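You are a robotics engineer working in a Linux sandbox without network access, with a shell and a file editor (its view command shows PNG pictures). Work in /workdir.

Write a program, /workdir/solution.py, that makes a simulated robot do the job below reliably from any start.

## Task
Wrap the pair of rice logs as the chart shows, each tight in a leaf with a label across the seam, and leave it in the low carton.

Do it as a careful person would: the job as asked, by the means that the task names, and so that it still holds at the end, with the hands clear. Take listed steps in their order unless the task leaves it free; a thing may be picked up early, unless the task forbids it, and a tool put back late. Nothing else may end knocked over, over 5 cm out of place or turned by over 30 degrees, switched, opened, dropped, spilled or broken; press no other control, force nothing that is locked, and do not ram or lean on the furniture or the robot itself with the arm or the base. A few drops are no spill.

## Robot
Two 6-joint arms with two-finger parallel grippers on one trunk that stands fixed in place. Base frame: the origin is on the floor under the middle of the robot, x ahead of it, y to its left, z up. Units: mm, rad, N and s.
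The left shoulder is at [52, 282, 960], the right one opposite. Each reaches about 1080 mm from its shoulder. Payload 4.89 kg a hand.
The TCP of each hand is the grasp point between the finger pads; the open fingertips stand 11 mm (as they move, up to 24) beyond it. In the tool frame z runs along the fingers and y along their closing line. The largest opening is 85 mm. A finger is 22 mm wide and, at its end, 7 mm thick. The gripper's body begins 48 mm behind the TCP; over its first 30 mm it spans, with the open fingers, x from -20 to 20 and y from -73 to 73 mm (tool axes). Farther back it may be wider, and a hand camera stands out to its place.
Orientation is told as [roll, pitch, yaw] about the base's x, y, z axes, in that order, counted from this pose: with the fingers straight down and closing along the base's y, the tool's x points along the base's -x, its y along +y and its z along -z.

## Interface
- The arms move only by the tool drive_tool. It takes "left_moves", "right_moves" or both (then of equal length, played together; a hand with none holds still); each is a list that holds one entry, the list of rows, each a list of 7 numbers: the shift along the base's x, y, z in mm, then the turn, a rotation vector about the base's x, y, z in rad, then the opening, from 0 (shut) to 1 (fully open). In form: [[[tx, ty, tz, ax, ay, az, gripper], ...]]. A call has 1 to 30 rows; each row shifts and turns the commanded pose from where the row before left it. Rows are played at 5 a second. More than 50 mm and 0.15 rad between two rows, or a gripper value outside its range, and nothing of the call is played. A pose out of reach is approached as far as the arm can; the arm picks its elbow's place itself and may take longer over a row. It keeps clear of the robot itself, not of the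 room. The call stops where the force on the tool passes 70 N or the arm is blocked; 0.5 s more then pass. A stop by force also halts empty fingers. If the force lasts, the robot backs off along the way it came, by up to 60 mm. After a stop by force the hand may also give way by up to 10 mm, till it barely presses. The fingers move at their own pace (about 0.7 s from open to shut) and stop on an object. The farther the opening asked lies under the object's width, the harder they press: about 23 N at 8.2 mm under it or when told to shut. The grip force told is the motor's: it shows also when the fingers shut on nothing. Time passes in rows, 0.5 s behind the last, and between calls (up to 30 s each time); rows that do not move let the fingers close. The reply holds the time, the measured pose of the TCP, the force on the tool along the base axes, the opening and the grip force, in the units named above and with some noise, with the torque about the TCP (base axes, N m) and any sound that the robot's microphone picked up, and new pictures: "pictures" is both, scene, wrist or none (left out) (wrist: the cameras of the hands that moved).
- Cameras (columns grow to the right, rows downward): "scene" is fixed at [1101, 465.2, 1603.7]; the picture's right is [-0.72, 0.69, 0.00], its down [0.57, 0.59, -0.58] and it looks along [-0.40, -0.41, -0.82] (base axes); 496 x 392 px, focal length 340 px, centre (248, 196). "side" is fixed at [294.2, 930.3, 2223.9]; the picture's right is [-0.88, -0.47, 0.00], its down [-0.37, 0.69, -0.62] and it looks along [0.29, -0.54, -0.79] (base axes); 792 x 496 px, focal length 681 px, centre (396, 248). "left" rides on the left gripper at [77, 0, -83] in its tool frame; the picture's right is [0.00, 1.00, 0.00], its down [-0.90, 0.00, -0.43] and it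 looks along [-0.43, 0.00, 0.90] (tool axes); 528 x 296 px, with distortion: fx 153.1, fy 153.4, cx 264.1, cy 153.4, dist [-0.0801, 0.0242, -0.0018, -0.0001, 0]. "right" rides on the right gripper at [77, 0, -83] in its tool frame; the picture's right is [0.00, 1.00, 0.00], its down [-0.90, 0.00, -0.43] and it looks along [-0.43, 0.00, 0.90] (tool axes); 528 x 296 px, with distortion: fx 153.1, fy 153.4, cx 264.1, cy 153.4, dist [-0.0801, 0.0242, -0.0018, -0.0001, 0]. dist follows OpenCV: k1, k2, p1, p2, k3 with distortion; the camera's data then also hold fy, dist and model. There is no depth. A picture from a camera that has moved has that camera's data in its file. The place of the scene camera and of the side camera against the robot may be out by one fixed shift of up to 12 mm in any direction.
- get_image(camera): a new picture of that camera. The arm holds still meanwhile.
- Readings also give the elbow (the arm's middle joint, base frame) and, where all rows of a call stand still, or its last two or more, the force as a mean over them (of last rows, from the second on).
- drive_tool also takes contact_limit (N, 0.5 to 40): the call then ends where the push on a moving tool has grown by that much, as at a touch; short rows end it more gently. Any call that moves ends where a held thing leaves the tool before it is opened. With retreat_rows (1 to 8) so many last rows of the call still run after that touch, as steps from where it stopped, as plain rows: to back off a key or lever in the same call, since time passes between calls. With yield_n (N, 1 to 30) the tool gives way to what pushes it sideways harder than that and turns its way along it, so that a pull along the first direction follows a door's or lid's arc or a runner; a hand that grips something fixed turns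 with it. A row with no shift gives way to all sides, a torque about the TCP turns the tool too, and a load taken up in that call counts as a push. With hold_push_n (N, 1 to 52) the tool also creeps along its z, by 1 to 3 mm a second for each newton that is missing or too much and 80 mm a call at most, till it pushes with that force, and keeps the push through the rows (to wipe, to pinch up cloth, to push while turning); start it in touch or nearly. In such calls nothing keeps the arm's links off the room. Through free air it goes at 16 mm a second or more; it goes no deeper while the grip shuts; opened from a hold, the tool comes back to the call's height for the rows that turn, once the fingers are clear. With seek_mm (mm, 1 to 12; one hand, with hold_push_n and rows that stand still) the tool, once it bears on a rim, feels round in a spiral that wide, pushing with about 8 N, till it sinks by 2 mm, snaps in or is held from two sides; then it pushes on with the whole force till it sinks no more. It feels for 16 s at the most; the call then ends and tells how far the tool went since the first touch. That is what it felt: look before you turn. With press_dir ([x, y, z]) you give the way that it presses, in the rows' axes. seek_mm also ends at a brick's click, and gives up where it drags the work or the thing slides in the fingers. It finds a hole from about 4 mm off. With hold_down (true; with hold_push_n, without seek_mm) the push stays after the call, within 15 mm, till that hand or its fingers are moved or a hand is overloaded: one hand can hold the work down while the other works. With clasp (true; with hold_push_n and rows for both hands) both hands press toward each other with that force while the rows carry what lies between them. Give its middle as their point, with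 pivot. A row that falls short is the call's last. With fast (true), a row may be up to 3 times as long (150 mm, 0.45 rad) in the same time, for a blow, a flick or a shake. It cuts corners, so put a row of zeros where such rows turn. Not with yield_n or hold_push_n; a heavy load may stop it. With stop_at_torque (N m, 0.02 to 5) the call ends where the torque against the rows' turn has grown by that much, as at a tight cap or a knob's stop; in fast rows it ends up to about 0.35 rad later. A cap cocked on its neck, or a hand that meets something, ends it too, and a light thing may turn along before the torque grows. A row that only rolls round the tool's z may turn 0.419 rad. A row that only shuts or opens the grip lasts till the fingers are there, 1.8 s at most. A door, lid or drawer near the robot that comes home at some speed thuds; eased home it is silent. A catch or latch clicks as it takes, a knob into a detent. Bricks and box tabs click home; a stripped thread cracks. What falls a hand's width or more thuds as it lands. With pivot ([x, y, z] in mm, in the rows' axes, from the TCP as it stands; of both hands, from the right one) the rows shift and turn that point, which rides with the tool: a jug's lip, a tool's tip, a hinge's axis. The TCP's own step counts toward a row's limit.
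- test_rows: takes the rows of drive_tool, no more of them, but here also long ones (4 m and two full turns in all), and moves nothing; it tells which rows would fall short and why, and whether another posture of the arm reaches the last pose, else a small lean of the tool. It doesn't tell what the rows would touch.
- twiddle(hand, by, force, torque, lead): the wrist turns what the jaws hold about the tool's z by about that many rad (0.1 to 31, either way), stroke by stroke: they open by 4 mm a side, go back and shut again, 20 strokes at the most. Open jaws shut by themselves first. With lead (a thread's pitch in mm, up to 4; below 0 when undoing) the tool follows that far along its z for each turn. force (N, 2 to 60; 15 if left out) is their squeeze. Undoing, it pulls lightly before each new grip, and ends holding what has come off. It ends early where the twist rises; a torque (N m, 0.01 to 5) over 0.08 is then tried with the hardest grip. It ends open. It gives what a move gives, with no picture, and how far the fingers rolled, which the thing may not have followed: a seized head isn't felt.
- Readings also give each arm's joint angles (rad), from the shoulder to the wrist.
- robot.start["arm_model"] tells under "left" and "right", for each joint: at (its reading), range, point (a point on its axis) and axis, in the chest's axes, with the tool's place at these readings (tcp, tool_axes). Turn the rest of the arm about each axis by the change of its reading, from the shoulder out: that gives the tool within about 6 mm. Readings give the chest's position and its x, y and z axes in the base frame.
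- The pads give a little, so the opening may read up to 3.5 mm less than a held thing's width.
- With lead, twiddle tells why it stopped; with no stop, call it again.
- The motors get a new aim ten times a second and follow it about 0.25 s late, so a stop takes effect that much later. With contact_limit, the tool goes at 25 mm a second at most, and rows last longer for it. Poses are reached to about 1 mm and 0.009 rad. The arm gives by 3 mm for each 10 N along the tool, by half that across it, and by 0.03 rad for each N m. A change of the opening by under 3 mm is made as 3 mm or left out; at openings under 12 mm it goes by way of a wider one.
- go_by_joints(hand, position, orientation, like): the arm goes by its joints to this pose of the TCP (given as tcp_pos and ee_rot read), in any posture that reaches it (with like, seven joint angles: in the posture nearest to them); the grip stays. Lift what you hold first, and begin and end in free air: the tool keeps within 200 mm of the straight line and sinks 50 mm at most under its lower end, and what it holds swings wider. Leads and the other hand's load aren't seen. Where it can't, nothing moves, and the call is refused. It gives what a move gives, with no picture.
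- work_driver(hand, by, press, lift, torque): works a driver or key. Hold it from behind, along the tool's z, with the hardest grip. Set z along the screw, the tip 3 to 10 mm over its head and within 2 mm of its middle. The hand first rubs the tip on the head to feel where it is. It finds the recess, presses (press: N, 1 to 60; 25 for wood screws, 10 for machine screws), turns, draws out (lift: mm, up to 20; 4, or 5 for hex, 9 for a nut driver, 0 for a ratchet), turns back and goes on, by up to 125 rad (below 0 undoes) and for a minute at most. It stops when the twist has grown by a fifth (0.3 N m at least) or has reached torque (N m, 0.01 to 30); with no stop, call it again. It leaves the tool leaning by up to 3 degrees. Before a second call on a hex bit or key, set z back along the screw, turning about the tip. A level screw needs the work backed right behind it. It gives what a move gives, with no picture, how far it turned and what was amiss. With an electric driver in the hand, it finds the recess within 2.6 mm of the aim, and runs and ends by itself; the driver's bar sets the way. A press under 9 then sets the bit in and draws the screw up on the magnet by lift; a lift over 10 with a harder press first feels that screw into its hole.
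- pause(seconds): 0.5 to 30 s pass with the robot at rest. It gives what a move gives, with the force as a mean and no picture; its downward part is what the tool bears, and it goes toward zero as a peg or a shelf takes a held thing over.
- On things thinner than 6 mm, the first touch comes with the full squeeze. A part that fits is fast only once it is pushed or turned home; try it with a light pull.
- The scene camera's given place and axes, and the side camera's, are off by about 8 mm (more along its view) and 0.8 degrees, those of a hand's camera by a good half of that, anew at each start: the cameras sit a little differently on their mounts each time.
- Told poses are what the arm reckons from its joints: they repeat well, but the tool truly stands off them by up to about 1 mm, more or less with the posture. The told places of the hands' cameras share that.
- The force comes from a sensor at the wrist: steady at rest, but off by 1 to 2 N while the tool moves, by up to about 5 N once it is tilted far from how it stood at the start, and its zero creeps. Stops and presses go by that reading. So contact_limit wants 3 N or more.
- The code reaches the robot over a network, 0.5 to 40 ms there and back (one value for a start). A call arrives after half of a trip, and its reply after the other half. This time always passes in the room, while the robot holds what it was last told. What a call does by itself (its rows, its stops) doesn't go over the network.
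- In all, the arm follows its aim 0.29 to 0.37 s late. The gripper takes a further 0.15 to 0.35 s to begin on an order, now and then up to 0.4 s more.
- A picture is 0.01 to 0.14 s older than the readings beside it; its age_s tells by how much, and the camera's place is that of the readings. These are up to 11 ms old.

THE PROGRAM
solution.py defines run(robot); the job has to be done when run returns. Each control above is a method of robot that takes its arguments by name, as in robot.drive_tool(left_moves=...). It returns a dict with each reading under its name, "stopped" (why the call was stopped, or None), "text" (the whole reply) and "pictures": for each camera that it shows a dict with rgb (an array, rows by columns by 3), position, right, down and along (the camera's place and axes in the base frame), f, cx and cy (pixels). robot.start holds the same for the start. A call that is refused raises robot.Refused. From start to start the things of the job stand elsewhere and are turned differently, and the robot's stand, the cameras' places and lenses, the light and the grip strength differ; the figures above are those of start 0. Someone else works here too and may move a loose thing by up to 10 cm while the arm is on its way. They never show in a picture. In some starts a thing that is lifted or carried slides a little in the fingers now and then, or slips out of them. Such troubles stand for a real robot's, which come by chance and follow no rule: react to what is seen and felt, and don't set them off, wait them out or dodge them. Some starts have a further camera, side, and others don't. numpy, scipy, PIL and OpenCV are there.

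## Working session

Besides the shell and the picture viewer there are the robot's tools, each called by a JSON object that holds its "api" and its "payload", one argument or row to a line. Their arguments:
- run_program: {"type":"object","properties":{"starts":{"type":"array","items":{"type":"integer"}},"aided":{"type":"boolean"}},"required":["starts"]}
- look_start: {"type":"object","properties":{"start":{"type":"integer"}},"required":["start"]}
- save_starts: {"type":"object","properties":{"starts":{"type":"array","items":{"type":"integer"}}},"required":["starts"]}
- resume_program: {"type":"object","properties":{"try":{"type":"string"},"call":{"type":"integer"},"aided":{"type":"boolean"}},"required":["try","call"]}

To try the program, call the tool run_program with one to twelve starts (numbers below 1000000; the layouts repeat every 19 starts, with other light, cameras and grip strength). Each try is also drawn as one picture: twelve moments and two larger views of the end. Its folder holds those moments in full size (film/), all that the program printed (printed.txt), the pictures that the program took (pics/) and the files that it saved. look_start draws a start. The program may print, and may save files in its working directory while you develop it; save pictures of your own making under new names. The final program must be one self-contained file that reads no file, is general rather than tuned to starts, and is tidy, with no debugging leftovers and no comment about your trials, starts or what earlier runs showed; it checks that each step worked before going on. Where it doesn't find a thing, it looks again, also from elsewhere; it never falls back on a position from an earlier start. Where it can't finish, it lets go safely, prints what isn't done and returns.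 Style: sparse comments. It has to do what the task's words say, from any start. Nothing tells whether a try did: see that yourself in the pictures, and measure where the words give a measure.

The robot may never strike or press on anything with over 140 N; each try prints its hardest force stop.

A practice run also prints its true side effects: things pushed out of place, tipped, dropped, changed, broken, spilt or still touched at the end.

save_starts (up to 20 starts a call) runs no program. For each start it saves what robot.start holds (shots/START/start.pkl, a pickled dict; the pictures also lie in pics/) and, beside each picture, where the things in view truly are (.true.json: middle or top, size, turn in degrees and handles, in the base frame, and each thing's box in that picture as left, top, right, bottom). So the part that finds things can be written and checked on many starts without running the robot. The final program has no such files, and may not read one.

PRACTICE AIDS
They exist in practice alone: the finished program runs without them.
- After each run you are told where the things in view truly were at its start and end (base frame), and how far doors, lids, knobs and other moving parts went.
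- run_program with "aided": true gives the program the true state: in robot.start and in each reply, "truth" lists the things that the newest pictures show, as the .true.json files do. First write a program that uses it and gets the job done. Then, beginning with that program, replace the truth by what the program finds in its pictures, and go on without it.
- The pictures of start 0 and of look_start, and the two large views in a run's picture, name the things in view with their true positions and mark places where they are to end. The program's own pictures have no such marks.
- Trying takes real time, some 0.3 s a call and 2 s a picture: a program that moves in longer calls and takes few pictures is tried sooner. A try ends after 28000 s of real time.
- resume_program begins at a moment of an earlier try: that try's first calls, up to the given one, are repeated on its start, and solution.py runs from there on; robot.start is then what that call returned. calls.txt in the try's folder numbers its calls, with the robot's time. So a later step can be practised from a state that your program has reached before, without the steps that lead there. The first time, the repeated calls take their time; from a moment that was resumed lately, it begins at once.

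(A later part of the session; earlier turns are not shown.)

```bash
cd /workdir; cat dev/job.py
```

```text
# ---------------------------------------------------------------- poses

OVERHANG = 20.0
LOG_ON_LEAF = 111.0 - LEAF_LENGTH / 2
FOLD_DEPTH = 2.8
FLAT, STROKE = 14.7, (-31, 16)

# The front and rear fingertips' way over the log, ahead of its axis and above the board.
FOLD = [((-46, 40), (-62, 30)), ((-40, 42), (-78, 20)), ((-32, 42), (-88, 12)), ((-10, 42), (-64, 8.5)), ((2, 41), (-48, 7)),
        ((6, 40), (-35, 7)), ((9, 38), (-24, 7)), ((13, 34), (-18.5, 7)), ((17, 28), (-18.5, 8.5)), ((19.5, 21), (-19, 11))]

# Places along the lane in which a roll is wound, mm.
TUCK_X, REST_X, LABEL_TIP_X, END_X = -22.0, -45.0, 32.0, 30.0


def finger_pose(frame, a, h, tilt, opening, b=0.0, finger=1, camera=-1):
    """Puts the inner tip of the forward finger (1), or the point between the tips (0), at (a, b, h).

    The fingers close along u and point forward by tilt; the camera is on the left (1) or right (-1).
    """
    R = rot(frame.v, -tilt) @ tool_axes(-UP, camera * frame.v)
    return frame.at(a, b, h) - R[:, 2] * tip_length(opening) - R[:, 1] * camera * finger * opening / 2, R, opening


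def roll_pose(frame, x=0.0, up=0.0, turn=0.0, depth=FOLD_DEPTH):
    """Holds a roll by its sides at x, so far up, turned forward by turn, the tips depth past its axis."""
    return finger_pose(frame, x - depth * sin(turn), 17.3 + up - depth * cos(turn), -turn, 35.0, finger=0)[:2]


def watch_pose(roll):
    return roll_pose(roll.moved(0, -15), 20, 45)


def press_pose(leaf, a, h, lean):
    """Fingertips at a height over the leaf, side by side across it."""
    R = tool_axes(leaf.u * sin(lean) - UP * cos(lean), -leaf.u)
    return leaf.at(a, 0, h + 11 * abs(sin(lean))) - tip_length(44) * R[:, 2], R


def log_pose(log, tilt, up=0.0):
    """Holds the log by its ends."""
    R = tool_axes(log.u * sin(tilt) - UP * cos(tilt), -log.u)
    return log.at(0, 0, LOG_WIDTH / 2 + up) - (8.5 + tilt / 10) * R[:, 2], R


def pinch_pose(holder, place, skew, back=0.0):
    """Pinches the top of the label at that place, or stands so far back from it."""
    R = tool_axes(holder.u * cos(LABEL_SLOPE) - UP * sin(LABEL_SLOPE), holder.v) @ rot((0, 1, 0), -skew)
    return holder.world(on_plate(7 - back, place)) - tip_length(0) * R[:, 2], R


def label_pose(lane, x, h, skew):
    """Shut fingertips at (x, h) that point back along the lane and hold a label glue up."""
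    R = finger_pose(lane, x, h, -55, 0, finger=0, camera=1)[1] @ rot((0, 1, 0), -skew)
    return lane.at(x, 0, h + 11 * sin(skew) * cos(55)) - tip_length(0) * R[:, 2], R


def leaned(pose, axis, angle, pivot):
    turn = rot(axis, angle)
    return pivot + turn @ (pose[0] - pivot), turn @ pose[1]


def within_reach(arm, make, angles=np.arange(0, 36, 1.0), spare=6):
    """The first angle at which the arm reaches all the poses that make gives."""
    for angle in angles:
        if arm.spare(*make(angle)) >= spare:
            return angle
    raise Trouble('out of reach')


# ---------------------------------------------------------------- the job

def lies_on(log, leaf):
    a, b, h = leaf.local(log.o)
    return abs(a) < 65 and abs(b) < 22 and abs(h) < 5


def well_laid(log, leaf):
    a, b, _ = leaf.local(log.o)
    return abs(a - LOG_ON_LEAF) < 3.5 and abs(b) < 6 and abs(wrap(log.yaw - leaf.yaw, 180)) < 5


class Job:
    def __init__(self, robot):
        self.robot = robot
        self.left, self.right = Arm(robot, 'left'), Arm(robot, 'right')
        self.packed = {}
        self.skew = None

    def note(self, tag, arm=None, lane=None):
        pass

    # Looking

    def look(self, arm, tag=''):
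        return Shot(arm, self.robot.get_image(camera=arm.name)['pictures'][arm.name])

    def find(self, arm, name, spot, first, target):
        """What spot finds from the first pose or, failing that, from other sides."""
        distance = np.linalg.norm(first[0] - target) + 40
        for pose in (first, arm.view(target, distance, 35), arm.view(target, distance, -35, 10)):
            arm.travel(pose, over=None if np.linalg.norm(pose[0] - arm.p) < 130 else CRUISE_Z, opening=FULL_OPEN)
            found = spot(self.look(arm, name))
            if found:
                return found
        raise Trouble(f'the {name} is not in sight')

    def calibrate(self, arm, overview, leaves):
        """Fits the hand camera's mount to the leaves as seen from several sides."""
        shots = [overview]
        for roll in (-85, 0, 85):
            arm.travel(arm.view((leaves[0].o + leaves[1].o) / 2, 130, roll, 10, 25), over=None)
            shots.append(self.look(arm, 'cal'))
        leaves, fitting = align(shots, leaves, leaf_outline, LEAFY, (12, 6, 3, 2), calibrate=True)
        self.note('cal %.2f' % fitting)
        if fitting < 0.5:
            raise Trouble('the views of the leaves do not agree')
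        return leaves

    def survey(self):
        def pair(shot):
            leaves = spot_leaves(shot)
            return (shot, leaves) if len(leaves) == 2 else None
        left, right = self.left, self.right
        right.park()
        overview, leaves = self.find(left, 'pair of leaves', pair, left.view(WORK_SPOT, 280), WORK_SPOT)
        leaves = self.calibrate(left, overview, leaves)
        guess = leaves[0].toward(leaves[1], 0.5).moved(BOARD[0] / 2 + OVERHANG - LEAF_LENGTH / 2)
        self.board = spot_board(overview, guess) or guess
        self.note('board %s %.1f fit %.2f' % (guess.local(self.board.o), self.board.yaw - guess.yaw, spot_board.fit))
        left.park()
        pose = right.view(PACKING_SPOT, 290, 0, 15)
        right.travel(pose, opening=FULL_OPEN)
        self.calibrate(right, self.look(right, 'survey'), leaves)
        self.carton = self.find(right, 'carton', lambda shot: spot_carton(shot, self.board), pose, PACKING_SPOT)
        self.holder = self.find(right, 'label holder', spot_blue, pose, PACKING_SPOT)
        self.see_holder()
        right.park()

    def take_stock(self, spot, name):
        """Looks over the board and the tray."""
        middle = self.board.at(-20, 110)
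        return self.find(self.left, name, spot, self.left.view(middle, 270), middle)

    def see_holder(self):
        arm = self.right
        for _ in range(3):
            target = self.holder.world(on_plate(31, 0)) + 90 * self.holder.u
            arm.path([raised(arm.pose, max(0, 920 - arm.p[2]))])
            holder, self.labels = self.find(arm, 'next label', lambda shot: spot_holder(shot, self.holder),
                                            arm.view(target, 70, 0, 15), target)
            moved, self.holder = holder.distance(self.holder), holder
            if moved < 25:
                break

    def see_bed(self, arm, leaf):
        """The leaf as it lies now, and the log on it."""
        def spot(shot):
            leaves = [found.facing(leaf.yaw) for found in spot_leaves(shot) if found.distance(leaf) < 12] or [leaf]
            (seen,), fitting = align([shot], leaves[:1], leaf_outline, LEAFY)
            logs = spot_logs(shot, seen, (-100, 110), (-70, 70))
            self.note('bed fit %.2f' % fitting)
            if logs and fitting > 0.35:
                return seen, align([shot], logs[:1], log_outline, RICY, (5, 3))[0][0]
        return self.find(arm, 'leaf with its log', spot, arm.view(leaf.at(20), 100), leaf.at(20))

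    def see_roll(self, guess):
        """The roll near the guess, and the picture of it."""
        def spot(shot):
            roll = spot_roll(shot, guess)
            if roll and tail_of(shot, roll) > 70 or spot_logs(shot, guess, (-70, 70), (-60, 60)):
                raise Trouble('the leaf has come open')
            return roll and (roll, shot)
        roll, shot = self.find(self.left, 'roll', spot, self.left.reachable(*watch_pose(guess)), guess.o)
        self.note('roll', roll, shot)
        return roll, shot

    # The log on its leaf

    def lay_log(self, log, leaf):
        arm, bed = self.left, leaf.moved(LOG_ON_LEAF)
        if not on_board(self.board, bed.o, 30):
            bed = leaf.moved(-LOG_ON_LEAF)
        bed = bed.facing(0)
        tilt = within_reach(arm, lambda t: (raised(log_pose(log, t), 75), raised(log_pose(bed, t), 75)))

        def spot(shot):
            found = min(spot_logs(shot, log, (-130, 130), (-130, 130)), key=log.distance, default=None)
            return found and align([shot], [supported(shot, self.board, found)], log_outline, RICY, (5, 3))[0][0]

        for _ in range(4):
            seen = self.find(arm, 'log', spot, raised(log_pose(log, tilt), 70), log.o)
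            moved, log = seen.distance(log), seen
            if moved < 12:
                break
        pose = log_pose(log, tilt)
        arm.travel(raised(pose, 38), over=None, opening=72)
        arm.feel(pose, 6, 3)
        arm.clamp(54, 62); self.note('log', arm)
        pose = log_pose(bed, tilt, 0.7)
        arm.path([raised(arm.pose, 12)], step=12)
        arm.travel(raised(pose, 20), over=pose[0][2] + 20)
        arm.path([raised(pose, 8)], step=12)
        arm.feel(pose, 4, 6)
        arm.grip(70)
        arm.path([raised(pose, 25), (*raised(pose, 60), FULL_OPEN)], step=25)

    def at_edge(self, leaf):
        a, b, _ = self.board.local(leaf.at(-LEAF_LENGTH / 2))
        return abs(a + BOARD[0] / 2 + OVERHANG) < 8 and abs(b) < 85 and abs(wrap(leaf.yaw - self.board.yaw)) < 8

    def drag_leaf(self, leaf, log):
        """Presses on the leaf beside the log and draws both to the board's near edge."""
        arm, ahead = self.left, leaf.local(log.o)[0]
        if ahead < 0 and abs(wrap(leaf.yaw + 180 - self.board.yaw)) < 125:
            leaf, ahead = leaf.moved(0, 0, 180), -ahead
        home = self.board.moved(LEAF_LENGTH / 2 - BOARD[0] / 2 - OVERHANG, 65)
        spots = [a for a in range(-40, 71, 2) if abs(a - ahead) > 36 and on_board(self.board, leaf.at(a), 14)]
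        if not spots:
            raise Trouble('the leaf has slid off the board')
        a = min(spots, key=abs)
        way = [leaf.toward(home, t) for t in np.linspace(0, 1, 13)]
        lean = within_reach(arm, lambda lean: [press_pose(frame, a, 10, lean) for frame in way])
        arm.travel(arm.reachable(*press_pose(leaf, a, 45, lean)), over=None, opening=44)
        arm.path([press_pose(leaf, a, 8, lean)], step=20)
        arm.feel(press_pose(leaf, a, -4, lean), 3, 8); self.note('press', arm)
        h = max(arm.p[2] - press_pose(leaf, a, 0, lean)[0][2], -3)
        arm.path([press_pose(frame, a, h, lean) for frame in way], step=8); self.note('dragged', arm)
        arm.path([arm.reachable(*raised(arm.pose, 50))], step=20)
        return home

    def make_bed(self, leaf, log):
        """Gets the leaf to hang over the board's edge with the log across it."""
        for _ in range(5):
            if not lies_on(log, leaf) or self.at_edge(leaf) and not well_laid(log, leaf):
                self.lay_log(log, leaf)
            elif not self.at_edge(leaf):
                leaf = self.drag_leaf(leaf, log)
            leaf, log = self.see_bed(self.left, leaf)
            self.note('bed %s %.1f' % (leaf.local(log.o)[:2], wrap(log.yaw - leaf.yaw, 180)))
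            if self.at_edge(leaf) and well_laid(log, leaf):
                return leaf, log
        raise Trouble('the log does not stay in its place on the leaf')

    # Rolling up

    def pinch_skew(self):
        """How far askew the fingers must take the next label to reach it."""
        return within_reach(self.right, lambda skew: [pinch_pose(self.holder, self.labels[0], skew, back) for back in (0, 50)])

    def choose_lane(self, tucker):
        """Where on the board, and which way, to roll: within reach and off any other leaf. Also the reach to spare."""
        options, skew = [], self.pinch_skew()
        limit = max([-BOARD[1] / 2] + [self.board.local(leaf.o)[1] + 44 for leaf in self.spare_leaves])
        for a, b, yaw in itertools.product(range(-36, 5, 4), range(12, 85, 8), range(-124, -84, 3)):
            lane = Frame(self.board.at(a, b), yaw)
            corners = self.board.local(lane.moved(5).world(box(116, 66, 0)))
            room = min(BOARD[0] / 2 - np.abs(corners[:, 0]).max(), BOARD[1] / 2 - corners[:, 1].max(),
                       corners[:, 1].min() - limit)
            if room < 0 or abs(self.right.roll_of(*label_pose(lane, 150, 100, skew))) > 168:
                continue
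            spare = min(self.left.spare(roll_pose(lane, -10, 30, -40), roll_pose(lane, END_X + 15, 0, 25), roll_pose(lane, END_X, 30)),
                        tucker.spare(roll_pose(lane, 85, 85), roll_pose(lane, 0, 19, 56), roll_pose(lane, 0, 30)))
            options.append((min(spare, 30) + min(room, 15), lane, spare))
        if not options:
            raise Trouble('there is no room to roll')
        return max(options, key=lambda option: option[0])[1:]

    def plan_fold(self, leaf):
        """The hand that folds this leaf, and the lane."""
        plans = []
        for arm in (self.left, self.right) if self.skew is None else (self.left,):
            lane, spare = self.choose_lane(arm)
            plans.append((min(spare, arm.spare(roll_pose(leaf, LOG_ON_LEAF)), 10), arm, lane))
        self.note('spare %s' % [(round(p[0]), p[1].name) for p in plans])
        return max(plans, key=lambda plan: plan[0])[1:]

    def fold(self, arm, leaf, log):
        """Lifts the leaf's overhanging end with a fingertip, takes it over the log and pinches it to both sides."""
        edge = leaf.moved(-LEAF_LENGTH / 2)
        s = edge.local(log.o)[0] - 0.5

        def at(*where):
            return finger_pose(edge, *where)

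        def tips(front, rear):
            gap = np.subtract(front, rear)
            return at(s + front[0], front[1], heading(gap), np.hypot(*gap))

        arm.travel(at(-30, 40, 45, 0), over=None, opening=0)
        arm.path([at(-15, -12, 45, 0), at(3, -13, 45, 0), at(12, 3, 48, 0), at(34, 9, 48, 0), at(48, 24, 42, 0),
                  at(s - 50, 36, 32, 0)], step=10)
        arm.path([tips(*pair) for pair in FOLD[:3]], step=8)
        arm.path([tips(*pair) for pair in FOLD[3:5]], step=6, turn=4.6)
        arm.path([tips(*pair) for pair in FOLD[5:8]], step=3, turn=4.6); self.note('hung', arm, edge.moved(s))
        tilt = within_reach(arm, lambda tilt: [roll_pose(edge, s, 0, -tilt)], spare=1)
        arm.path([tips(*pair) for pair in FOLD[8:] if heading(np.subtract(*pair)) > tilt]
                 + [(*roll_pose(edge, s, -0.6, -tilt), 39)], step=4, turn=4.6)
        arm.clamp(33, 39); self.note('fold', arm, edge.moved(s))

    def tuck(self, arm, leaf):
        """Carries the folded leaf to the lane and lays it down so that the short end goes under the log."""
        def at(*where):
            return roll_pose(self.lane, *where)
        arm.path([arm.reachable(arm.p + 10 * leaf.u + up * UP, arm.R) for up in (30, 70)], step=15)
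        arm.travel(at(85, 85), over=None, turn=4); self.note('hung', arm, self.lane)
        arm.path([at(85, 70), at(62, 63), at(44, 56, 3), at(27, 46, 14), at(15, 37, 32), at(6, 27, 48), at(1, 19, 56),
                  at(-1, 13, 54)], step=8, turn=5.7); self.note('hung', arm, self.lane)
        arm.path([at(-2, 8, 50), at(-4, 3.5, 45), at(-6, -0.3, 37)], step=2)
        arm.path([at(TUCK_X, -0.3, 37)], step=3); self.note('drawn', arm, self.lane)
        arm.grip(42)
        clear = arm.p + 10 * UP + 14 * self.lane.u, arm.R
        arm.path([(arm.p + 3 * UP + self.lane.u, arm.R), clear, backed(clear, 25)], step=6)

    def roll_up(self, leaf, log):
        leaf, log = self.make_bed(leaf, log)
        arm, self.lane = self.plan_fold(leaf)
        self.note('lane %s %.0f %s' % (self.board.local(self.lane.o)[:2], self.lane.yaw, arm.name))
        if arm is self.right:
            self.left.park()
            leaf, log = self.see_bed(arm, leaf)
        self.fold(arm, leaf, log)
        self.tuck(arm, leaf)
        if arm is self.right:
            arm.park()
        return self.lane.moved(TUCK_X + 5)

    def take(self, roll, turn, depth, opening):
        arm, pose = self.left, roll_pose(roll, 0, 0, turn, depth)
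        arm.travel(backed(pose, 36), over=None, opening=46)
        arm.feel(pose, 7, 2.5)
        arm.clamp(opening, 41); self.note('take', arm)

    def turn(self, start, end, turns, depth):
        """Turns the held roll between two angles while it goes from one frame to the other."""
        count = int(max(abs(turns[1] - turns[0]) / 7, start.distance(end) / 6)) + 1
        self.left.path([roll_pose(start.toward(end, t), 0, 0, np.interp(t, (0, 1), turns), depth)
                        for t in np.linspace(0, 1, count + 1)[1:]])

    def release(self, arm):
        arm.grip(44)
        arm.path([backed(arm.pose, 30)], step=15)

    def stroke(self, roll, goal, turns=STROKE):
        """Rolls on by one of the log's flats."""
        if abs(wrap(roll.yaw - goal.yaw)) < 4:
            roll = Frame(roll.o, goal.yaw)
        self.take(roll, turns[0], 3.0, 34)
        self.turn(roll, goal, turns, 3.0)
        self.release(self.left)
        return goal

    def tighten(self, roll):
        """Rolls on until only the leaf's last centimetre is left, and draws the roll back from the label's place."""
        rest, tail = self.lane.moved(REST_X), 0
        for _ in range(6):
            roll, shot = self.see_roll(roll)
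            # A short tail is hidden under the roll, so it is reckoned from the last one seen.
            seen = tail_of(shot, roll)
            tail = seen if seen > max(24, tail + 7) else min(seen, tail)
            if tail > 19:
                tail -= FLAT
                roll = self.stroke(roll, Frame(roll.at(FLAT), self.lane.yaw) if tail > 19 else rest)
            elif roll.distance(rest) > 8:
                roll = self.stroke(roll, rest, (0, 0))
            else:
                return roll
        raise Trouble('the roll does not turn')

    # The label

    def fetch_label(self):
        arm = self.right
        self.see_holder()
        skew = self.pinch_skew()

        def at(back):
            return pinch_pose(self.holder, self.labels[0], skew, back)

        arm.travel(at(50), over=920, opening=20)
        arm.path([at(20)], step=20)
        arm.feel(at(0), 6, 2)
        arm.grip(0); self.note('label skew %.0f' % skew, arm)
        face = self.holder.u * sin(LABEL_SLOPE) + UP * cos(LABEL_SLOPE)
        peeled = at(-12)[0] + 32 * face
        arm.path([arm.reachable(peeled + d * face, arm.R) for d in (0, 25)], step=8)
        self.labels, self.skew = self.labels[1:] or self.labels, skew

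    def put_label(self, roll):
        """Holds the label on the board, glue up, sets the seam down on it and rolls on."""
        left, right, lane = self.left, self.right, self.lane
        if self.skew is None:
            self.fetch_label()
        right.travel(label_pose(lane, LABEL_TIP_X + 90, 120, self.skew), over=960)
        right.path([label_pose(lane, LABEL_TIP_X + d, h, self.skew) for d, h in ((60, 60), (40, 40), (15, 15), (0, 7.5))], step=15)
        roll, shot = self.see_roll(roll)
        label = spot_label(shot, lane.moved(LABEL_TIP_X - 55))
        self.note('laid', label, shot)
        if label is None:
            self.skew = None
            raise Trouble('the label does not lie on the board')
        start = label.moved(5)
        self.take(roll, -30, 3.0, 33.3)
        left.path([roll_pose(roll, 0, 36, -37, 3.0)], step=10)
        left.path([roll_pose(start, 11, 36, -37, 3.0)], step=12)
        left.path([roll_pose(start, d, h, -37, 3.0) for d, h in ((11, 21), (7, 14), (3, 7), (0, 0.3))], step=4)
        self.labelled, self.skew = True, None
        self.note('landed', left, lane)
        middle, end = start.moved(6), start.moved(17)
        self.turn(start, middle, (-37, -16), 3.0)
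        right.path([raised(right.pose, 4)])
        right.grip(14)
        right.path([(right.p + 20 * lane.u + 8 * UP, right.R)], step=2)
        right.path([(right.p + 100 * lane.u + 80 * UP, right.R)])
        self.turn(middle, end, (-16, 17), 3.0); self.note('hung', left, lane)
        self.release(left)
        right.park()
        return end

    def wind(self, roll):
        """Rolls on until the label is wound on and lies on top."""
        for _ in range(10):
            roll, shot = self.see_roll(roll)
            if abs(label_turn(shot, roll)) < 25:
                return roll
            roll = self.stroke(roll, self.lane.moved(min(END_X, self.lane.local(roll.o)[0] + 14)))
        raise Trouble('the label does not come up')

    # The carton

    def carry(self, roll, goal, aim=None):
        """Takes the roll to the goal, which aim may correct from the view above it."""
        def pose(frame, lean):
            return leaned(roll_pose(frame, 0, 0, 0, 5.0), frame.u, lean, frame.at(0, 0, 17))
        roll = roll.facing(-90)
        arm = max((self.left, self.right), key=lambda arm: min(arm.spare(pose(roll, 0), pose(goal, 0)), 10))
        lean = within_reach(arm, lambda lean: [raised(pose(frame, lean), 45) for frame in (roll, goal)])
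        self.note('carry %s %.0f' % (arm.name, lean))
        if arm is self.right:
            self.left.park()
            roll = self.find(arm, 'roll', lambda shot: spot_roll(shot, roll), arm.reachable(*watch_pose(roll)), roll.o)
        here = pose(roll, lean)
        arm.travel(backed(here, 38), over=None, opening=48)
        arm.feel(here, 7, 2.5)
        arm.clamp(33.3, 41); self.note('take', arm)
        arm.path([raised(here, 12)], step=12)
        over = pose(goal, lean)[0][2] + TABLE_Z + CARTON[2] + 18 - goal.o[2]
        arm.travel(raised(pose(goal, lean), over - pose(goal, lean)[0][2]), over=over)
        there = pose(aim(self.look(arm, 'aim')) if aim else goal, lean)
        arm.travel(raised(there, over - there[0][2]), over=None)
        arm.feel(there, 4, 6)
        arm.grip(44)
        arm.path([backed(arm.pose, 30), arm.reachable(*raised(there, 70))], step=20)
        return arm

    def place(self, side):
        """Where a roll is to lie in the carton."""
        carton = self.carton.facing(-90, 90)
        return Frame(carton.at(27 * side, 0, CARTON_Z - TABLE_Z), carton.yaw)

    def pack(self, roll):
        side = -1 if 1 in self.packed else 1

        def aim(shot):
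            (near,), fitting = align([shot], [self.carton], carton_outline, BROWNISH, (6, 3, 2))
            self.note('aim %s %.2f' % (self.carton.local(near.o), fitting))
            self.carton = near if fitting > 0.3 else spot_carton(shot, self.board) or self.carton
            return self.place(side)

        arm = self.carry(roll, self.place(side), aim)
        place = self.place(side)
        roll, shot = self.find(arm, 'packed roll', lambda shot: (lambda roll: roll and (roll, shot))(spot_roll(shot, place, 16)),
                               arm.reachable(*raised(watch_pose(place), 25)), place.o)
        self.note('packed %s %s' % (place.local(roll.o), label_turn(shot, roll)), None, place)
        if abs(label_turn(shot, roll)) > 45:
            raise Trouble('the label is not up')
        self.packed[side] = roll
        if arm is self.right:
            arm.park()

    # The whole

    def let_go(self):
        """Sets down what the hands hold, but for a label, and takes them up."""
        for arm in (self.right, self.left):
            try:
                if arm.holding:
                    arm.feel(raised(arm.pose, TABLE_Z + 20 - arm.p[2]), 4, np.inf)
                if arm.width > 25 or arm is self.right and self.skew is None:
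                    arm.grip(min(FULL_OPEN, arm.width + 10))
                if arm.p[2] < CRUISE_Z:
                    arm.path([backed(arm.pose, 30)], step=15)
                    arm.path([arm.reachable(*raised(arm.pose, 50))], step=25)
            except Stopped:
                pass
        self.right.park(0 if self.skew is not None else FULL_OPEN)

    def wrap_log(self, leaves_left):
        """Takes one log to a roll with its seam beside the label's place, from whatever state it is in."""
        def spot(shot):
            leaves = spot_leaves(shot)
            if len(leaves) < leaves_left:
                return leaves, None, spot_loose_roll(shot, self.board, self.packed.values())
            logs = [supported(shot, self.board, log) for log in spot_logs(shot, Frame((0, 0, TRAY_Z), 0), (560, 975), (-200, 700))]
            leaves = align([shot], leaves, leaf_outline, LEAFY)[0]
            return logs and (leaves, min(logs, key=lambda log: (-log.o[2], log.o[0])), None)

        leaves, log, roll = self.take_stock(spot, 'log')
        if log:
            self.spare_leaves = leaves[1:]
            roll = self.roll_up(leaves[0].facing(self.board.yaw - 30), log)
        if roll is None:
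            raise Trouble('the leaf is not in sight')
        return self.tighten(roll.facing(self.lane.yaw))

    def find_roll(self):
        """Finds the labelled roll, wherever it has come to lie, and brings it to the lane."""
        def spot(shot):
            return spot_loose_roll(shot, self.board, self.packed.values())
        try:
            roll = self.take_stock(spot, 'roll')
            roll = self.see_roll(roll.facing(self.lane.yaw))[0]
        except Trouble:
            self.left.park()
            roll = self.find(self.right, 'roll', spot, self.right.view(self.carton.o, 200), self.carton.o)
        if abs(roll.o[2] - BOARD_Z) < 5 and roll.distance(self.lane) < 55 and abs(wrap(roll.yaw - self.lane.yaw)) < 20:
            return roll
        self.right.park()
        self.carry(roll, self.lane)
        self.right.park()
        return self.lane

    def make_roll(self, leaves_left):
        self.labelled = False
        for _ in range(6):
            try:
                roll = self.find_roll() if self.labelled else self.put_label(self.wrap_log(leaves_left))
                return self.pack(self.wind(roll))
            except Trouble as trouble:
                print('Trying again:', trouble)
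                self.note('trouble', None, getattr(self, 'lane', None))
                self.let_go()
        raise Trouble('too many tries')

    def run(self):
        self.survey()
        for leaves_left in (2, 1):
            self.make_roll(leaves_left)
        self.left.park()
```

```bash
cd /workdir; cat dev/vis.py
```

```text
# ---------------------------------------------------------------- seeing

LEAF_LENGTH, LEAF_WIDTH = 165.0, 70.0
LOG_LENGTH, LOG_WIDTH = 58.0, 33.0
TRAY_Z, CARTON_Z = 744.0, 744.0
CARTON = (170.0, 140.0, 40.0)

# Linear mixes of red, green and blue that fall off at a thing's edge.
LEAFY, RICY, BLUISH, BROWNISH = (-1, 1, -0.2), (1, 0, 0), (-1, 0, 0.8), (0.8, 0, -1)


class Shot:
    """A hand camera's picture, balanced so that the table is white."""

    def __init__(self, arm, picture):
        self.arm = arm
        self.position = np.array(picture['position'], float)
        self.axes = Rot.from_matrix(np.column_stack([picture[k] for k in ('right', 'down', 'along')])).as_matrix()
        self.focal = np.array([picture['f'], picture.get('fy', picture['f'])])
        self.centre = np.array([picture['cx'], picture['cy']]) + PIXEL
        self.dist = np.array(picture.get('dist', np.zeros(5)), float)
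        rgb = picture['rgb'].astype(np.float32)
        pale = rgb[rgb.min(2) > 0.72 * rgb.max(2)]
        self.rgb = rgb / np.median(pale[pale[:, 1] >= np.percentile(pale[:, 1], 70)], 0)

    def camera(self, mount=None):
        mount = self.arm.mount if mount is None else mount
        return self.position + self.axes @ mount[:3], self.axes @ Rot.from_rotvec(mount[3:], degrees=True).as_matrix()

    def project(self, points, mount=None):
        eye, axes = self.camera(mount)
        c = (points - eye) @ axes
        x, y = np.moveaxis(np.clip(c[..., :2] / np.maximum(c[..., 2:], 1e-3), -4, 4), -1, 0)
        k1, k2, p1, p2, k3 = self.dist
        r2 = x * x + y * y
        gain = 1 + r2 * (k1 + r2 * (k2 + r2 * k3))
        bent = (x * gain + 2 * p1 * x * y + p2 * (r2 + 2 * x * x), y * gain + 2 * p2 * x * y + p1 * (r2 + 2 * y * y))
        return np.stack(bent, -1) * self.focal + self.centre

    def sample(self, pixels):
        """Colours at a two-dimensional array of pixels; NaN outside the picture."""
        return cv2.remap(self.rgb, pixels.astype(np.float32), None, cv2.INTER_LINEAR, borderValue=(np.nan,) * 3)

    def colours(self, points):
        return self.sample(self.project(points))

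    def plan(self, frame, a, b, h=0.0):
        """The colours on a level plane at one cell a millimetre, indexed [a, b], and the cells' places."""
        cells = np.stack(np.meshgrid(np.arange(*a), np.arange(*b), [h], indexing='ij'), -1)[:, :, 0]
        return self.colours(frame.world(cells)), cells


def shares(rgb):
    return np.moveaxis(rgb / (rgb.sum(-1, keepdims=True) + 0.05), -1, 0)


def is_green(rgb):
    r, g, b = shares(rgb)
    return (g - r > 0.035) & (g - b > 0.035)


def is_blue(rgb):
    r, g, b = shares(rgb)
    return (b - r > 0.15) & (b > g)


def is_brown(rgb):
    r, g, b = shares(rgb)
    return (r - b > 0.14) & (r - g > 0.04) & (g > b)


def is_label(rgb):
    r, g, b = shares(rgb)
    return (g - r < 0.015) & (np.abs(r - b) < 0.055) & (rgb[..., 2] > 0.33)


def patches(mask, cells, least, gap=3):
    """The cells of each connected patch of at least so many cells, largest first."""
    kernel = np.ones((gap, gap), np.uint8)
    mask = cv2.morphologyEx(cv2.morphologyEx(mask.astype(np.uint8), cv2.MORPH_CLOSE, kernel), cv2.MORPH_OPEN, kernel)
    _, ids, stats, _ = cv2.connectedComponentsWithStats(mask)
    order = 1 + np.argsort(-stats[1:, cv2.CC_STAT_AREA])
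    return [cells[ids == i] for i in order if stats[i, cv2.CC_STAT_AREA] >= least]


def rectangle(patch):
    """Middle, heading of the long side, length and width."""
    middle, (length, width), yaw = cv2.minAreaRect(patch[:, :2].astype(np.float32))
    if width > length:
        length, width, yaw = width, length, yaw + 90
    return np.array(middle), wrap(yaw, 180), length, width


def box(length, width, *heights):
    return np.array([(a * length / 2, b * width / 2, h) for h in heights for a in (-1, 1) for b in (-1, 1)])


def silhouette(shot, frame, corners):
    """The edges of a convex body's outline, in its own frame, with the inside on their left as the camera sees it."""
    eye, axes = shot.camera()
    c = (frame.world(corners) - eye) @ axes
    ring = corners[cv2.convexHull((c[:, :2] / c[:, 2:] * 1000).astype(np.float32), returnPoints=False)[::-1, 0]]
    return list(zip(ring, np.roll(ring, -1, 0)))


def search(shot, guess, marks, score, reach, turns):
    """The frame near the guess at whose marks the colours score best, and that score."""
    for step in (4, 1):
        shifts = np.stack(np.meshgrid(*[np.arange(-reach, reach + 1, step)] * 2, [0]), -1).reshape(-1, 3) @ guess.axes.T
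        tries = []
        for turn in range(-turns, turns + 1, step):
            turned = guess.moved(0, 0, turn)
            scores = score(shot.colours(turned.world(marks(turned)) + shifts[:, None]))
            tries.append((scores.max() - abs(turn) * 1e-4, Frame(guess.o + shifts[scores.argmax()], turned.yaw)))
        best, guess = max(tries, key=lambda pair: pair[0])
        reach = turns = 4
    return guess, best


def edge_points(shot, frame, edges, mix, span):
    """For points along the edges: the points, the nearby pixels where the mix falls off most, the normals."""
    points, ahead = [], []
    for start, end in edges:
        length = np.linalg.norm(end - start)
        for t in np.arange(2.0, length - 1.9, 2.5):
            points.append(start + (end - start) * t / length)
            ahead.append(start + (end - start) * (t + 1) / length)
    points = np.array(points)
    pixels = shot.project(frame.world(points))
    along = shot.project(frame.world(ahead)) - pixels
    normals = along[:, ::-1] * (-1, 1) / (np.linalg.norm(along, axis=1, keepdims=True) + 1e-9)
    offsets = np.arange(-span - 1.5, span + 1.6, 0.25)
    rgb = shot.sample(pixels[:, None] + offsets[:, None] * normals[:, None])
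    profile = np.nan_to_num(rgb) @ np.array(mix, float)
    fall = profile[:, :-8] - profile[:, 8:]
    peak = fall.max(1, keepdims=True)
    near = np.abs(np.arange(fall.shape[1]) - fall.argmax(1)[:, None]) <= 6
    weight = np.maximum(fall - 0.5 * peak, 0) * near + 1e-9
    found = pixels + normals * (weight @ offsets[4:-4] / weight.sum(1))[:, None]
    good = np.isfinite(rgb).all((1, 2)) & (peak[:, 0] > 0.05)
    return points[good], found[good], normals[good], len(points)


def align(shots, frames, outline, mix, spans=(6, 3, 2), calibrate=False):
    """Fits the frames, and if asked the camera's mount, to the edges. Also tells the share of edge that fits."""
    arm = shots[0].arm
    for span in spans:
        seen = [(shot, i, *edge_points(shot, frame, outline(shot, frame), mix, span))
                for shot in shots for i, frame in enumerate(frames)]
        count = 3 * len(frames)

        def misses(x):
            mount = x[count + 1:] if calibrate else None
            moved = [frame.moved(*x[3 * i:3 * i + 3]) for i, frame in enumerate(frames)]
            out = [((shot.project(moved[i].world(points), mount) - found) * normals).sum(1) + x[count]
                   for shot, i, points, found, normals, _ in seen]
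            return np.concatenate(out + [x[:count] / 20, x[count:count + 1], x[count + 1:] / MOUNT_SPREAD[:len(x) - count - 1]])

        x = np.r_[np.zeros(count + 1), arm.mount if calibrate else []]
        x = least_squares(misses, x, loss='cauchy', f_scale=span / 4).x
        fitting = np.sum(np.abs(misses(x)[:-len(x)]) < 1.2) / sum(s[-1] for s in seen)
        frames = [frame.moved(*x[3 * i:3 * i + 3]) for i, frame in enumerate(frames)]
        if calibrate:
            arm.mount = x[count + 1:]
    align.grow = x[count]
    return frames, fitting


MOUNT_SPREAD = np.array([8.0, 8.0, 8.0, 1.0, 1.0, 1.0])
PIXEL = -0.5
ON_BOARD = Frame((0, 0, BOARD_Z), 0)


def leaf_outline(shot, frame):
    return silhouette(shot, frame, box(LEAF_LENGTH, LEAF_WIDTH, 0.5))


def spot_leaves(shot):
    """Open leaves, each by its middle, from left to right."""
    rgb, cells = shot.plan(ON_BOARD, (600, 1050), (-350, 500))
    leaves = []
    for patch in patches(is_green(rgb), cells, 6000, 5):
        middle, yaw, length, width = rectangle(patch)
        if abs(length - LEAF_LENGTH) < 25 and abs(width - LEAF_WIDTH) < 15:
            leaves.append(Frame((*middle, BOARD_Z), yaw))
    return sorted(leaves, key=lambda leaf: -leaf.o[1])


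def is_rice(rgb):
    r, g, b = shares(rgb)
    return (r - b > 0.018) & (g - b > 0.012) & (np.abs(r - g) < 0.03) & (rgb[..., 0] > 0.3)


def prism(radius, length, height, sides=16):
    """A roll that lies across its frame, its axis at the given height."""
    turns = np.arange(0.5, sides) * 360 / sides
    return np.array([(radius * sin(t), b, height + radius * cos(t)) for t in turns for b in (-length / 2, length / 2)])


def log_outline(shot, frame):
    return silhouette(shot, frame, prism(17.3, LOG_LENGTH - 4, LOG_WIDTH / 2, 8))


def spot_logs(shot, frame, a, b):
    """Bare logs within bounds in the frame, each by a frame on its support whose u runs across it."""
    rgb, cells = shot.plan(frame, a, b, LOG_WIDTH / 2 + 2)
    logs = []
    for patch in patches(is_rice(cv2.GaussianBlur(rgb, (0, 0), 1.2)), cells, 1100, 5):
        middle, _, length, width = rectangle(patch)
        if 45 < length < 90 and 26 < width < 55:
            yaw = heading(np.linalg.eigh(np.cov(patch[:, :2].T))[1][:, 0])
            logs.append(Frame(frame.at(*middle), wrap(frame.yaw + yaw, 180)))
    return [log for log in logs if stands_out(shot, log)]


def stands_out(shot, log):
    """Whether the pale patch lies on something coloured."""
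    rgb = shot.colours(log.world([spread(silhouette(shot, log, prism(25, LOG_LENGTH + 16, LOG_WIDTH / 2, 8)), 40)]))
    return np.mean(is_blue(rgb) | is_green(rgb) | is_brown(rgb)) > 0.4


def on_board(board, points, margin=0.0):
    return (np.abs(board.local(points)[..., :2]) < np.array(BOARD) / 2 - margin).all(-1)


def supported(shot, board, thing):
    """Slides a log or roll along the line of sight until it lies on the board, or else as low as the tray."""
    eye, middle = shot.camera()[0], thing.at(0, 0, ROLL_RADIUS)
    for z in (BOARD_Z, TRAY_Z):
        place = eye + (middle - eye) * (z + ROLL_RADIUS - eye[2]) / (middle[2] - eye[2]) - ROLL_RADIUS * UP
        if on_board(board, place):
            break
    return Frame(place, thing.yaw)


def spot_board(shot, guess):
    (board,), fitting = align([shot], [guess], lambda shot, frame: silhouette(shot, frame, box(*BOARD, 0, TABLE_Z - BOARD_Z)),
                              BROWNISH, (12, 6, 3, 2))
    spot_board.fit = fitting
    return board if fitting > 0.5 else None


def carton_outline(shot, frame):
    return silhouette(shot, frame, box(*CARTON[:2], 0, CARTON[2]))


def spot_carton(shot, board):
    """The carton, by a frame on the table whose u runs along it."""
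    rgb, cells = shot.plan(Frame((0, 0, TABLE_Z), 0), (560, 1000), (-560, 200), CARTON[2] - 5)
    for patch in patches(is_brown(rgb) & ~on_board(board, cells, -15), cells, 14000, 9):
        middle, yaw, length, width = rectangle(patch)
        if abs(length - CARTON[0]) < 35 and abs(width - CARTON[1]) < 35:
            fits = [align([shot], [Frame((*middle, TABLE_Z), yaw + turn)], carton_outline, BROWNISH, (9, 5, 2))
                    for turn in (0, 90)]
            (carton,), fitting = max(fits, key=lambda fit: fit[1])
            spot_carton.fit = [f[1] for f in fits]
            if fitting > 0.5:
                return carton


BOARD = (180.0, 270.0)
LABEL_LENGTH, LABEL_WIDTH = 62.0, 28.0
LABEL_SLOPE, LABEL_TOP, LABEL_PLACES = 52.7, 858.0 - TABLE_Z, (27.0, -27.0)
PLATE_EDGE, PLATE_HALF = 40.5, 64.0


def on_plate(s, b):
    """A point so far down the labels' slope, in the holder's frame, whose origin is under the labels' tops."""
    return np.array([s * cos(LABEL_SLOPE), b, LABEL_TOP - s * sin(LABEL_SLOPE)])


def holder_outline(places):
    ring = [(75, PLATE_HALF), (PLATE_EDGE, PLATE_HALF)]
    for b in places:
        near, far = b + LABEL_WIDTH / 2, b - LABEL_WIDTH / 2
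        ring += [(PLATE_EDGE, near), (LABEL_LENGTH, near), (LABEL_LENGTH, far), (PLATE_EDGE, far)]
    ring = [on_plate(*p) for p in ring + [(PLATE_EDGE, -PLATE_HALF), (75, -PLATE_HALF)]]
    return lambda shot, frame: list(zip(ring, ring[1:]))


def spot_blue(shot):
    """The label holder's rough place, from its dark blue."""
    rgb, cells = shot.plan(Frame((0, 0, TABLE_Z), 0), (720, 1250), (-600, 150), 45)
    found = patches(is_blue(rgb) & (rgb[..., 1] < 0.56 * rgb[..., 2]), cells, 3000, 7)
    return Frame((*found[0].mean(0)[:2], TABLE_Z), 70).moved(-69, -35) if found else None


def spot_holder(shot, guess):
    """The holder's frame and the places on it that still have a label."""
    blue = [on_plate(s, b) for s in (45, 56, 71) for b in (-58, -48, -7, 7, 48, 58)]
    blue += [on_plate(71, b) for b in (-27, 27)] + [(a, 55, 10) for a in (70, 105, 140)] + [(143, 25, 10)]
    clear = [on_plate(s, b) for s in (20, 35) for b in (-58, -48, -7, 7, 48, 58)] + [on_plate(48, -71)]
    clear += [(a, 78, 5) for a in (90, 115, 140)] + [(168, b, 5) for b in (-20, 20, 50)]
    feet = np.array([[on_plate(s, b + off) for s in (46, 56) for off in (-9, 0, 9)] for b in LABEL_PLACES])

    def score(hits):
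        bare = hits[:, -12:].reshape(-1, 2, 6).sum(2)
        body = hits[:, :len(blue)].sum(1) - hits[:, len(blue):-12].sum(1)
        return body - bare.min(1) - np.minimum(bare.max(1), 7 - bare.max(1))

    marks = np.vstack([blue, clear, *feet])
    holder, _ = search(shot, guess, lambda frame: marks, lambda rgb: score(is_blue(rgb)), 48, 48)
    places = [b for b, n in zip(LABEL_PLACES, is_blue(shot.colours(holder.world(feet))).sum(1)) if n < 3]
    (holder,), fitting = align([shot], [holder], holder_outline(places), BLUISH, (4, 3, 2))
    return (holder, places) if fitting > 0.55 and places else None


ROLL_RADIUS, LABEL_ARC = 18.2, 186.0


def rear_outline(shot, frame, grow=0.0):
    """A roll's outline without its front, where the leaf's tail may lie."""
    edges = silhouette(shot, frame, prism(ROLL_RADIUS + grow, LEAF_WIDTH + 2 * grow, 17.8))
    return [(p, q) for p, q in edges if p[0] + q[0] < 1.2 * ROLL_RADIUS]


def roll_outline(shot, frame):
    return silhouette(shot, frame, prism(ROLL_RADIUS + 0.3, LEAF_WIDTH, 17.8))


def spread(edges, count):
    """So many points, evenly along the edges."""
    starts, ends = np.array(edges).swapaxes(0, 1)
    lengths = np.linalg.norm(ends - starts, axis=1)
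    along = (np.arange(count) + 0.5) / count * lengths.sum()
    i = np.searchsorted(lengths.cumsum(), along)
    return ends[i] + (starts - ends)[i] * ((lengths.cumsum()[i] - along) / lengths[i])[:, None]


def spot_roll(shot, guess, reach=28, turns=16):
    """The roll near the guess, by a frame on its support whose u runs across it."""
    def marks(frame):
        return np.vstack([spread(rear_outline(shot, frame, grow), 30) for grow in (-3.5, 3.5)])

    def score(rgb):
        green = is_green(rgb)
        return green[:, :30].mean(1) - green[:, 30:].mean(1)

    roll, best = search(shot, guess, marks, score, reach, turns)
    outline = rear_outline if tail_of(shot, roll) > 21 else roll_outline
    (roll,), fitting = align([shot], [roll], outline, LEAFY, (5, 3, 2))
    spot_roll.fit = best, fitting
    return roll if best > 0.55 and best + fitting > 1.0 else None


def spot_loose_roll(shot, board, packed):
    """A roll anywhere in view, other than the packed ones."""
    rgb, cells = shot.plan(ON_BOARD, (520, 975), (-560, 650), 8)
    for patch in patches(is_green(rgb), cells, 400, 5):
        if rectangle(patch)[2] < 115:
            guess = supported(shot, board, Frame((*patch.mean(0)[:2], BOARD_Z - 10), -90))
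            roll = spot_roll(shot, guess, 32, 88)
            if roll and all(roll.distance(other) > 20 for other in packed):
                return roll


def tail_of(shot, roll):
    """How far the leaf reaches ahead of the roll's middle."""
    rgb = shot.plan(roll, (12, 90), (-29, -17))[0]
    return 12 + np.argmax(np.r_[0, np.cumsum(np.mean(rgb[..., 1] > rgb[..., 0], 1) - 0.5)])


def label_turn(shot, roll):
    """How far the label's middle has gone past the roll's top, in degrees."""
    turns = np.arange(-63, 73, 3)
    rgb = shot.colours(roll.world([[(ROLL_RADIUS * sin(t), b, ROLL_RADIUS * (1 + cos(t))) for b in range(-8, 9, 2)]
                                   for t in turns]))
    label, leaf = (turns[test(rgb).mean(1) > 0.5] for test in (is_label, is_green))
    if len(label) < 3:
        return 180
    if len(leaf) < 2:
        return 0
    return label.max() - LABEL_ARC / 2 if leaf.mean() > label.mean() else label.min() + LABEL_ARC / 2


def label_outline(shot, frame):
    ring = np.array([(25, 14, 1.5), (0, 14, 0.3), (0, -14, 0.3), (25, -14, 1.5)], float)
    return list(zip(ring, ring[1:]))


def spot_label(shot, guess):
    """The free end of the label that lies on the board near the guess."""
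    marks = np.array([(a, b, 0.5) for a in (3, 12, 22) for b in (-11, 0, 11)]
                     + [(-3, b, 0) for b in (-10, 0, 10)] + [(a, b, 0) for a in (3, 12, 22) for b in (-17, 17)])

    def score(rgb):
        pale = is_label(rgb)
        return pale[:, :9].mean(1) - pale[:, 9:].mean(1)

    label, best = search(shot, guess, lambda frame: marks, score, 16, 20)
    (label,), fitting = align([shot], [label], label_outline, (0, 0, 1), (4, 3, 2))
    spot_label.fit = best, fitting
    return label if best > 0.7 and fitting > 0.5 else None
```

```bash
cd /workdir; cat dev/dev.py dev/dbg.py dev/mk.sh dev/short.sh dev/out.sh dev/e22.py; cat tmp/r.py; cat runs/028_start224/log.txt | cut -c1-260; ls runs | tail -30
```

```text
import json
np.set_printoptions(precision=1, suppress=True, linewidth=200)
_path = Arm.path
def traced(self, way, *a, **k):
    import inspect
    stop = None
    try:
        _path(self, way, *a, **k)
    except Stopped as e:
        stop = str(e); raise
    finally:
        p, R = self.measured()
        with open('trace.txt', 'a') as f:
            f.write(json.dumps([self.name, [s.function for s in inspect.stack()[1:4]], self.reply['t'], way[-1][0].round(1).tolist(), (p - way[-1][0]).round(1).tolist(),
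                                Rot.from_matrix(R @ way[-1][1].T).as_rotvec(degrees=True).round(1).tolist(), self.read('ft_force').tolist(), self.width, float(self.read('gripper_force')), stop]) + '\n')
Arm.path = traced
class DevJob(Job):
    last = {}
    def look(self, arm, tag=''):
        self.last = r = self.robot.get_image(camera=arm.name)
        with open('shots.txt', 'a') as f:
            f.write(json.dumps([tag, arm.name, arm.mount.tolist(), [t for t in r.get('truth', []) if 'centre' in t], getattr(self, 'lane', None) and [*self.lane.o, self.lane.yaw],
                                arm.reply['t'], list(map(float, r['pictures'][arm.name]['position']))]) + '\n')
        return Shot(arm, r['pictures'][arm.name])
    def note(self, tag, arm=None, g=None):
        s = tag
        if tag == 'roll':
            roll, shot, g = arm, g, self.lane
            s += ' %s yaw %.1f tail %d turn %d fit %.2f %.2f' % (g.local(roll.o)[:2], roll.yaw - g.yaw, tail_of(shot, roll), label_turn(shot, roll), *spot_roll.fit)
        elif tag == 'laid':
            label, g = arm, self.lane
            s += ' %s fit %.2f %.2f' % (label and (g.local(label.o)[:2], round(label.yaw - g.yaw, 1)), *spot_label.fit)
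        elif arm:
            s += ' t%.0f Fz%.0f w%.1f g%.0f' % (arm.reply['t'], arm.read('ft_force')[2], arm.width, arm.read('gripper_force'))
        if g is None or 'truth' not in self.robot.start:
            return print(s)
        if tag in ('fold', 'drawn', 'landed', 'hung', 'trouble'):
            self.look(arm or self.left, 'dbg')
        r = self.last
        f = lambda c, d: '(%.0f/%.0f h%.0f b%.0f)' % (g.local(c)[0], g.local(d)[0], (g.local(c)[2] + g.local(d)[2]) / 2, (g.local(c)[1] + g.local(d)[1]) / 2)
        many = tag.startswith('packed')
        near = lambda name: [t for t in sorted(truth(r, name), key=lambda t: np.linalg.norm(np.array(t['centre']) - g.at(10)))[:1 + many] if np.linalg.norm(np.array(t['centre']) - g.o) < 150]
        s += ' |'
        for t in near('leaf'):
            c = t['own_corners']
            s += ' in' + f(c[1], c[2]) + ' out' + f(c[0], c[3]) + ' top %.0f' % (t['top_z'] - g.o[2])
        for t in near('log'):
            s += ' log(%.0f %.0f h%.0f)' % tuple(g.local(t['centre'])) + ' box %.0f' % (t['foot_top_z'][1] - t['foot_top_z'][0])
        for t in near('sticky label'):
            c = t['own_corners']
            s += ' label' + f(c[0], c[1]) + f(c[2], c[3])
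        print(s)

def run(robot):
    try:
        DevJob(robot).run()
        print('DONE')
    except Exception:
        import traceback
        print(traceback.format_exc()[-700:])

import builtins
def print(*a, **k):
    with open('log.txt', 'a') as f:
        builtins.print(*a, **k, file=f)

def truth(r, name):
    return [t for t in r.get('truth', []) if name in t['name'] and 'centre' in t]
#!/bin/bash
cd /workdir; cat dev/core.py dev/vis.py dev/job.py dev/dbg.py ${1:-dev/dev.py} > solution.py
#!/bin/bash
dev/out.sh $1 | sed -E 's/^hung t[0-9]* //; s/ fit [0-9.]+ [0-9.]+//; s/Fz-?[0-9]+ //; s/ yaw / y/; s/turn 180 //; s/\( +/(/g; s/\[ +/[/; s/  +/ /g' | egrep -v "^(cal|board|bed fit|log t|spare|take|laid|aim|label skew| )" | cut -c1-175
#!/bin/bash
for d in $(ls -d runs/$1_start* | sort -V); do echo "== $d"; cat $d/printed.txt; cat $(find $d -name log.txt) </dev/null; done
_make = DevJob.make_roll
def make_roll(self, n):
    global LOG_ON_LEAF
    k = int(round(self.robot.start['left_tcp_pos'][0])) % 2
    LOG_ON_LEAF = (109, 112)[(n + k) % 2] - 82.5
    print('S', LOG_ON_LEAF + 82.5)
    self.labelled = False
    self.pack(self.wind(self.put_label(self.wrap_log(n))))
DevJob.make_roll = make_roll
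np.set_printoptions(precision=1, suppress=True, linewidth=200)
def run(robot):
    g = Frame(LANE[:3], LANE[3])
    def show(tag, r):
        out = [tag, 'w%.1f' % r.get('left_gripper_width', 0)]
        for name in ('log', 'sticky label', 'leaf'):
            t = min(truth(r, name), key=lambda t: np.linalg.norm(np.array(t['centre']) - g.o), default=None)
            if t: out += [name, g.local(t['centre'])[[0, 2]].round(0), *([g.local(t['own_corners'])[:, [0, 2]].round(0).ravel()] if 'own_corners' in t else [t['foot_top_z'][1] - t['foot_top_z'][0]])]
        print(*out)
    R = Rot.from_euler('xyz', robot.start['left_ee_rot']).as_matrix() @ TOOL_DOWN
    show('start', robot.get_image(camera='left'))
    for i in range(1): show('open', robot.drive_tool(left_moves=[[[0, 0, 0, 0, 0, 0, 44 / 85]]], pictures='wrist'))
    show('wait', robot.get_image(camera='left'))
    for i in range(4): show('back', robot.drive_tool(left_moves=[[[*map(float, -6 * R[:, 2]), 0, 0, 0, 44 / 85]]], pictures='wrist'))
start w0.0 log [ 1. 18.] 47.0 sticky label [5. 3.] [ 35.   1.  36.   2. -20.  13. -19.  15.] leaf [-3. 16.] [  2.   0. -11.  31. -14.  31.   5.   0.]
open w44.3 log [-0. 18.] 48.0 sticky label [5. 4.] [ 33.  10.  33.  12. -22.  11. -21.  13.] leaf [-5. 15.] [  3.   0. -14.  30. -16.  27.   6.   0.]
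wait w0.0 log [-0. 18.] 48.0 sticky label [5. 4.] [ 33.  10.  33.  12. -22.  11. -21.  13.] leaf [-5. 15.] [  3.   0. -14.  30. -16.  27.   6.   0.]
back w44.3 log [-0. 18.] 45.0 sticky label [6. 6.] [ 34.  15.  35.  16. -21.   8. -20.  10.] leaf [-4. 15.] [  6.   0. -16.  27. -18.  26.   8.   1.]
back w44.3 log [ 1. 19.] 44.0 sticky label [9. 8.] [ 35.  21.  36.  23. -18.   6. -17.   8.] leaf [-2. 15.] [ 11.   0. -16.  25. -19.  24.  11.   4.]
back w44.3 log [-1. 19.] 35.0 sticky label [12. 11.] [ 38.  27.  38.  28. -14.   1. -15.   3.] leaf [-3. 15.] [ 14.   4. -20.  18. -22.  18.  14.   9.]
back w44.3 log [-1. 19.] 39.0 sticky label [15. 13.] [ 38.  31.  39.  32.  -9.   0. -10.   0.] leaf [-1. 14.] [ 19.   7. -18.  14. -21.  14.  17.  12.]
019_start201
020_start209
020_start210
020_start211
020_start216
020_start218
020_start224
021_start210
021_start211
021_start224
021_start228
022_start210
022_start211
022_start224
022_start228
023_start210
023_start211
023_start224
023_start228
024_start0
025_start0
026_start211
026_start216
026_start224
026_start228
027_start210
027_start211
027_start224
027_start228
028_start224
```

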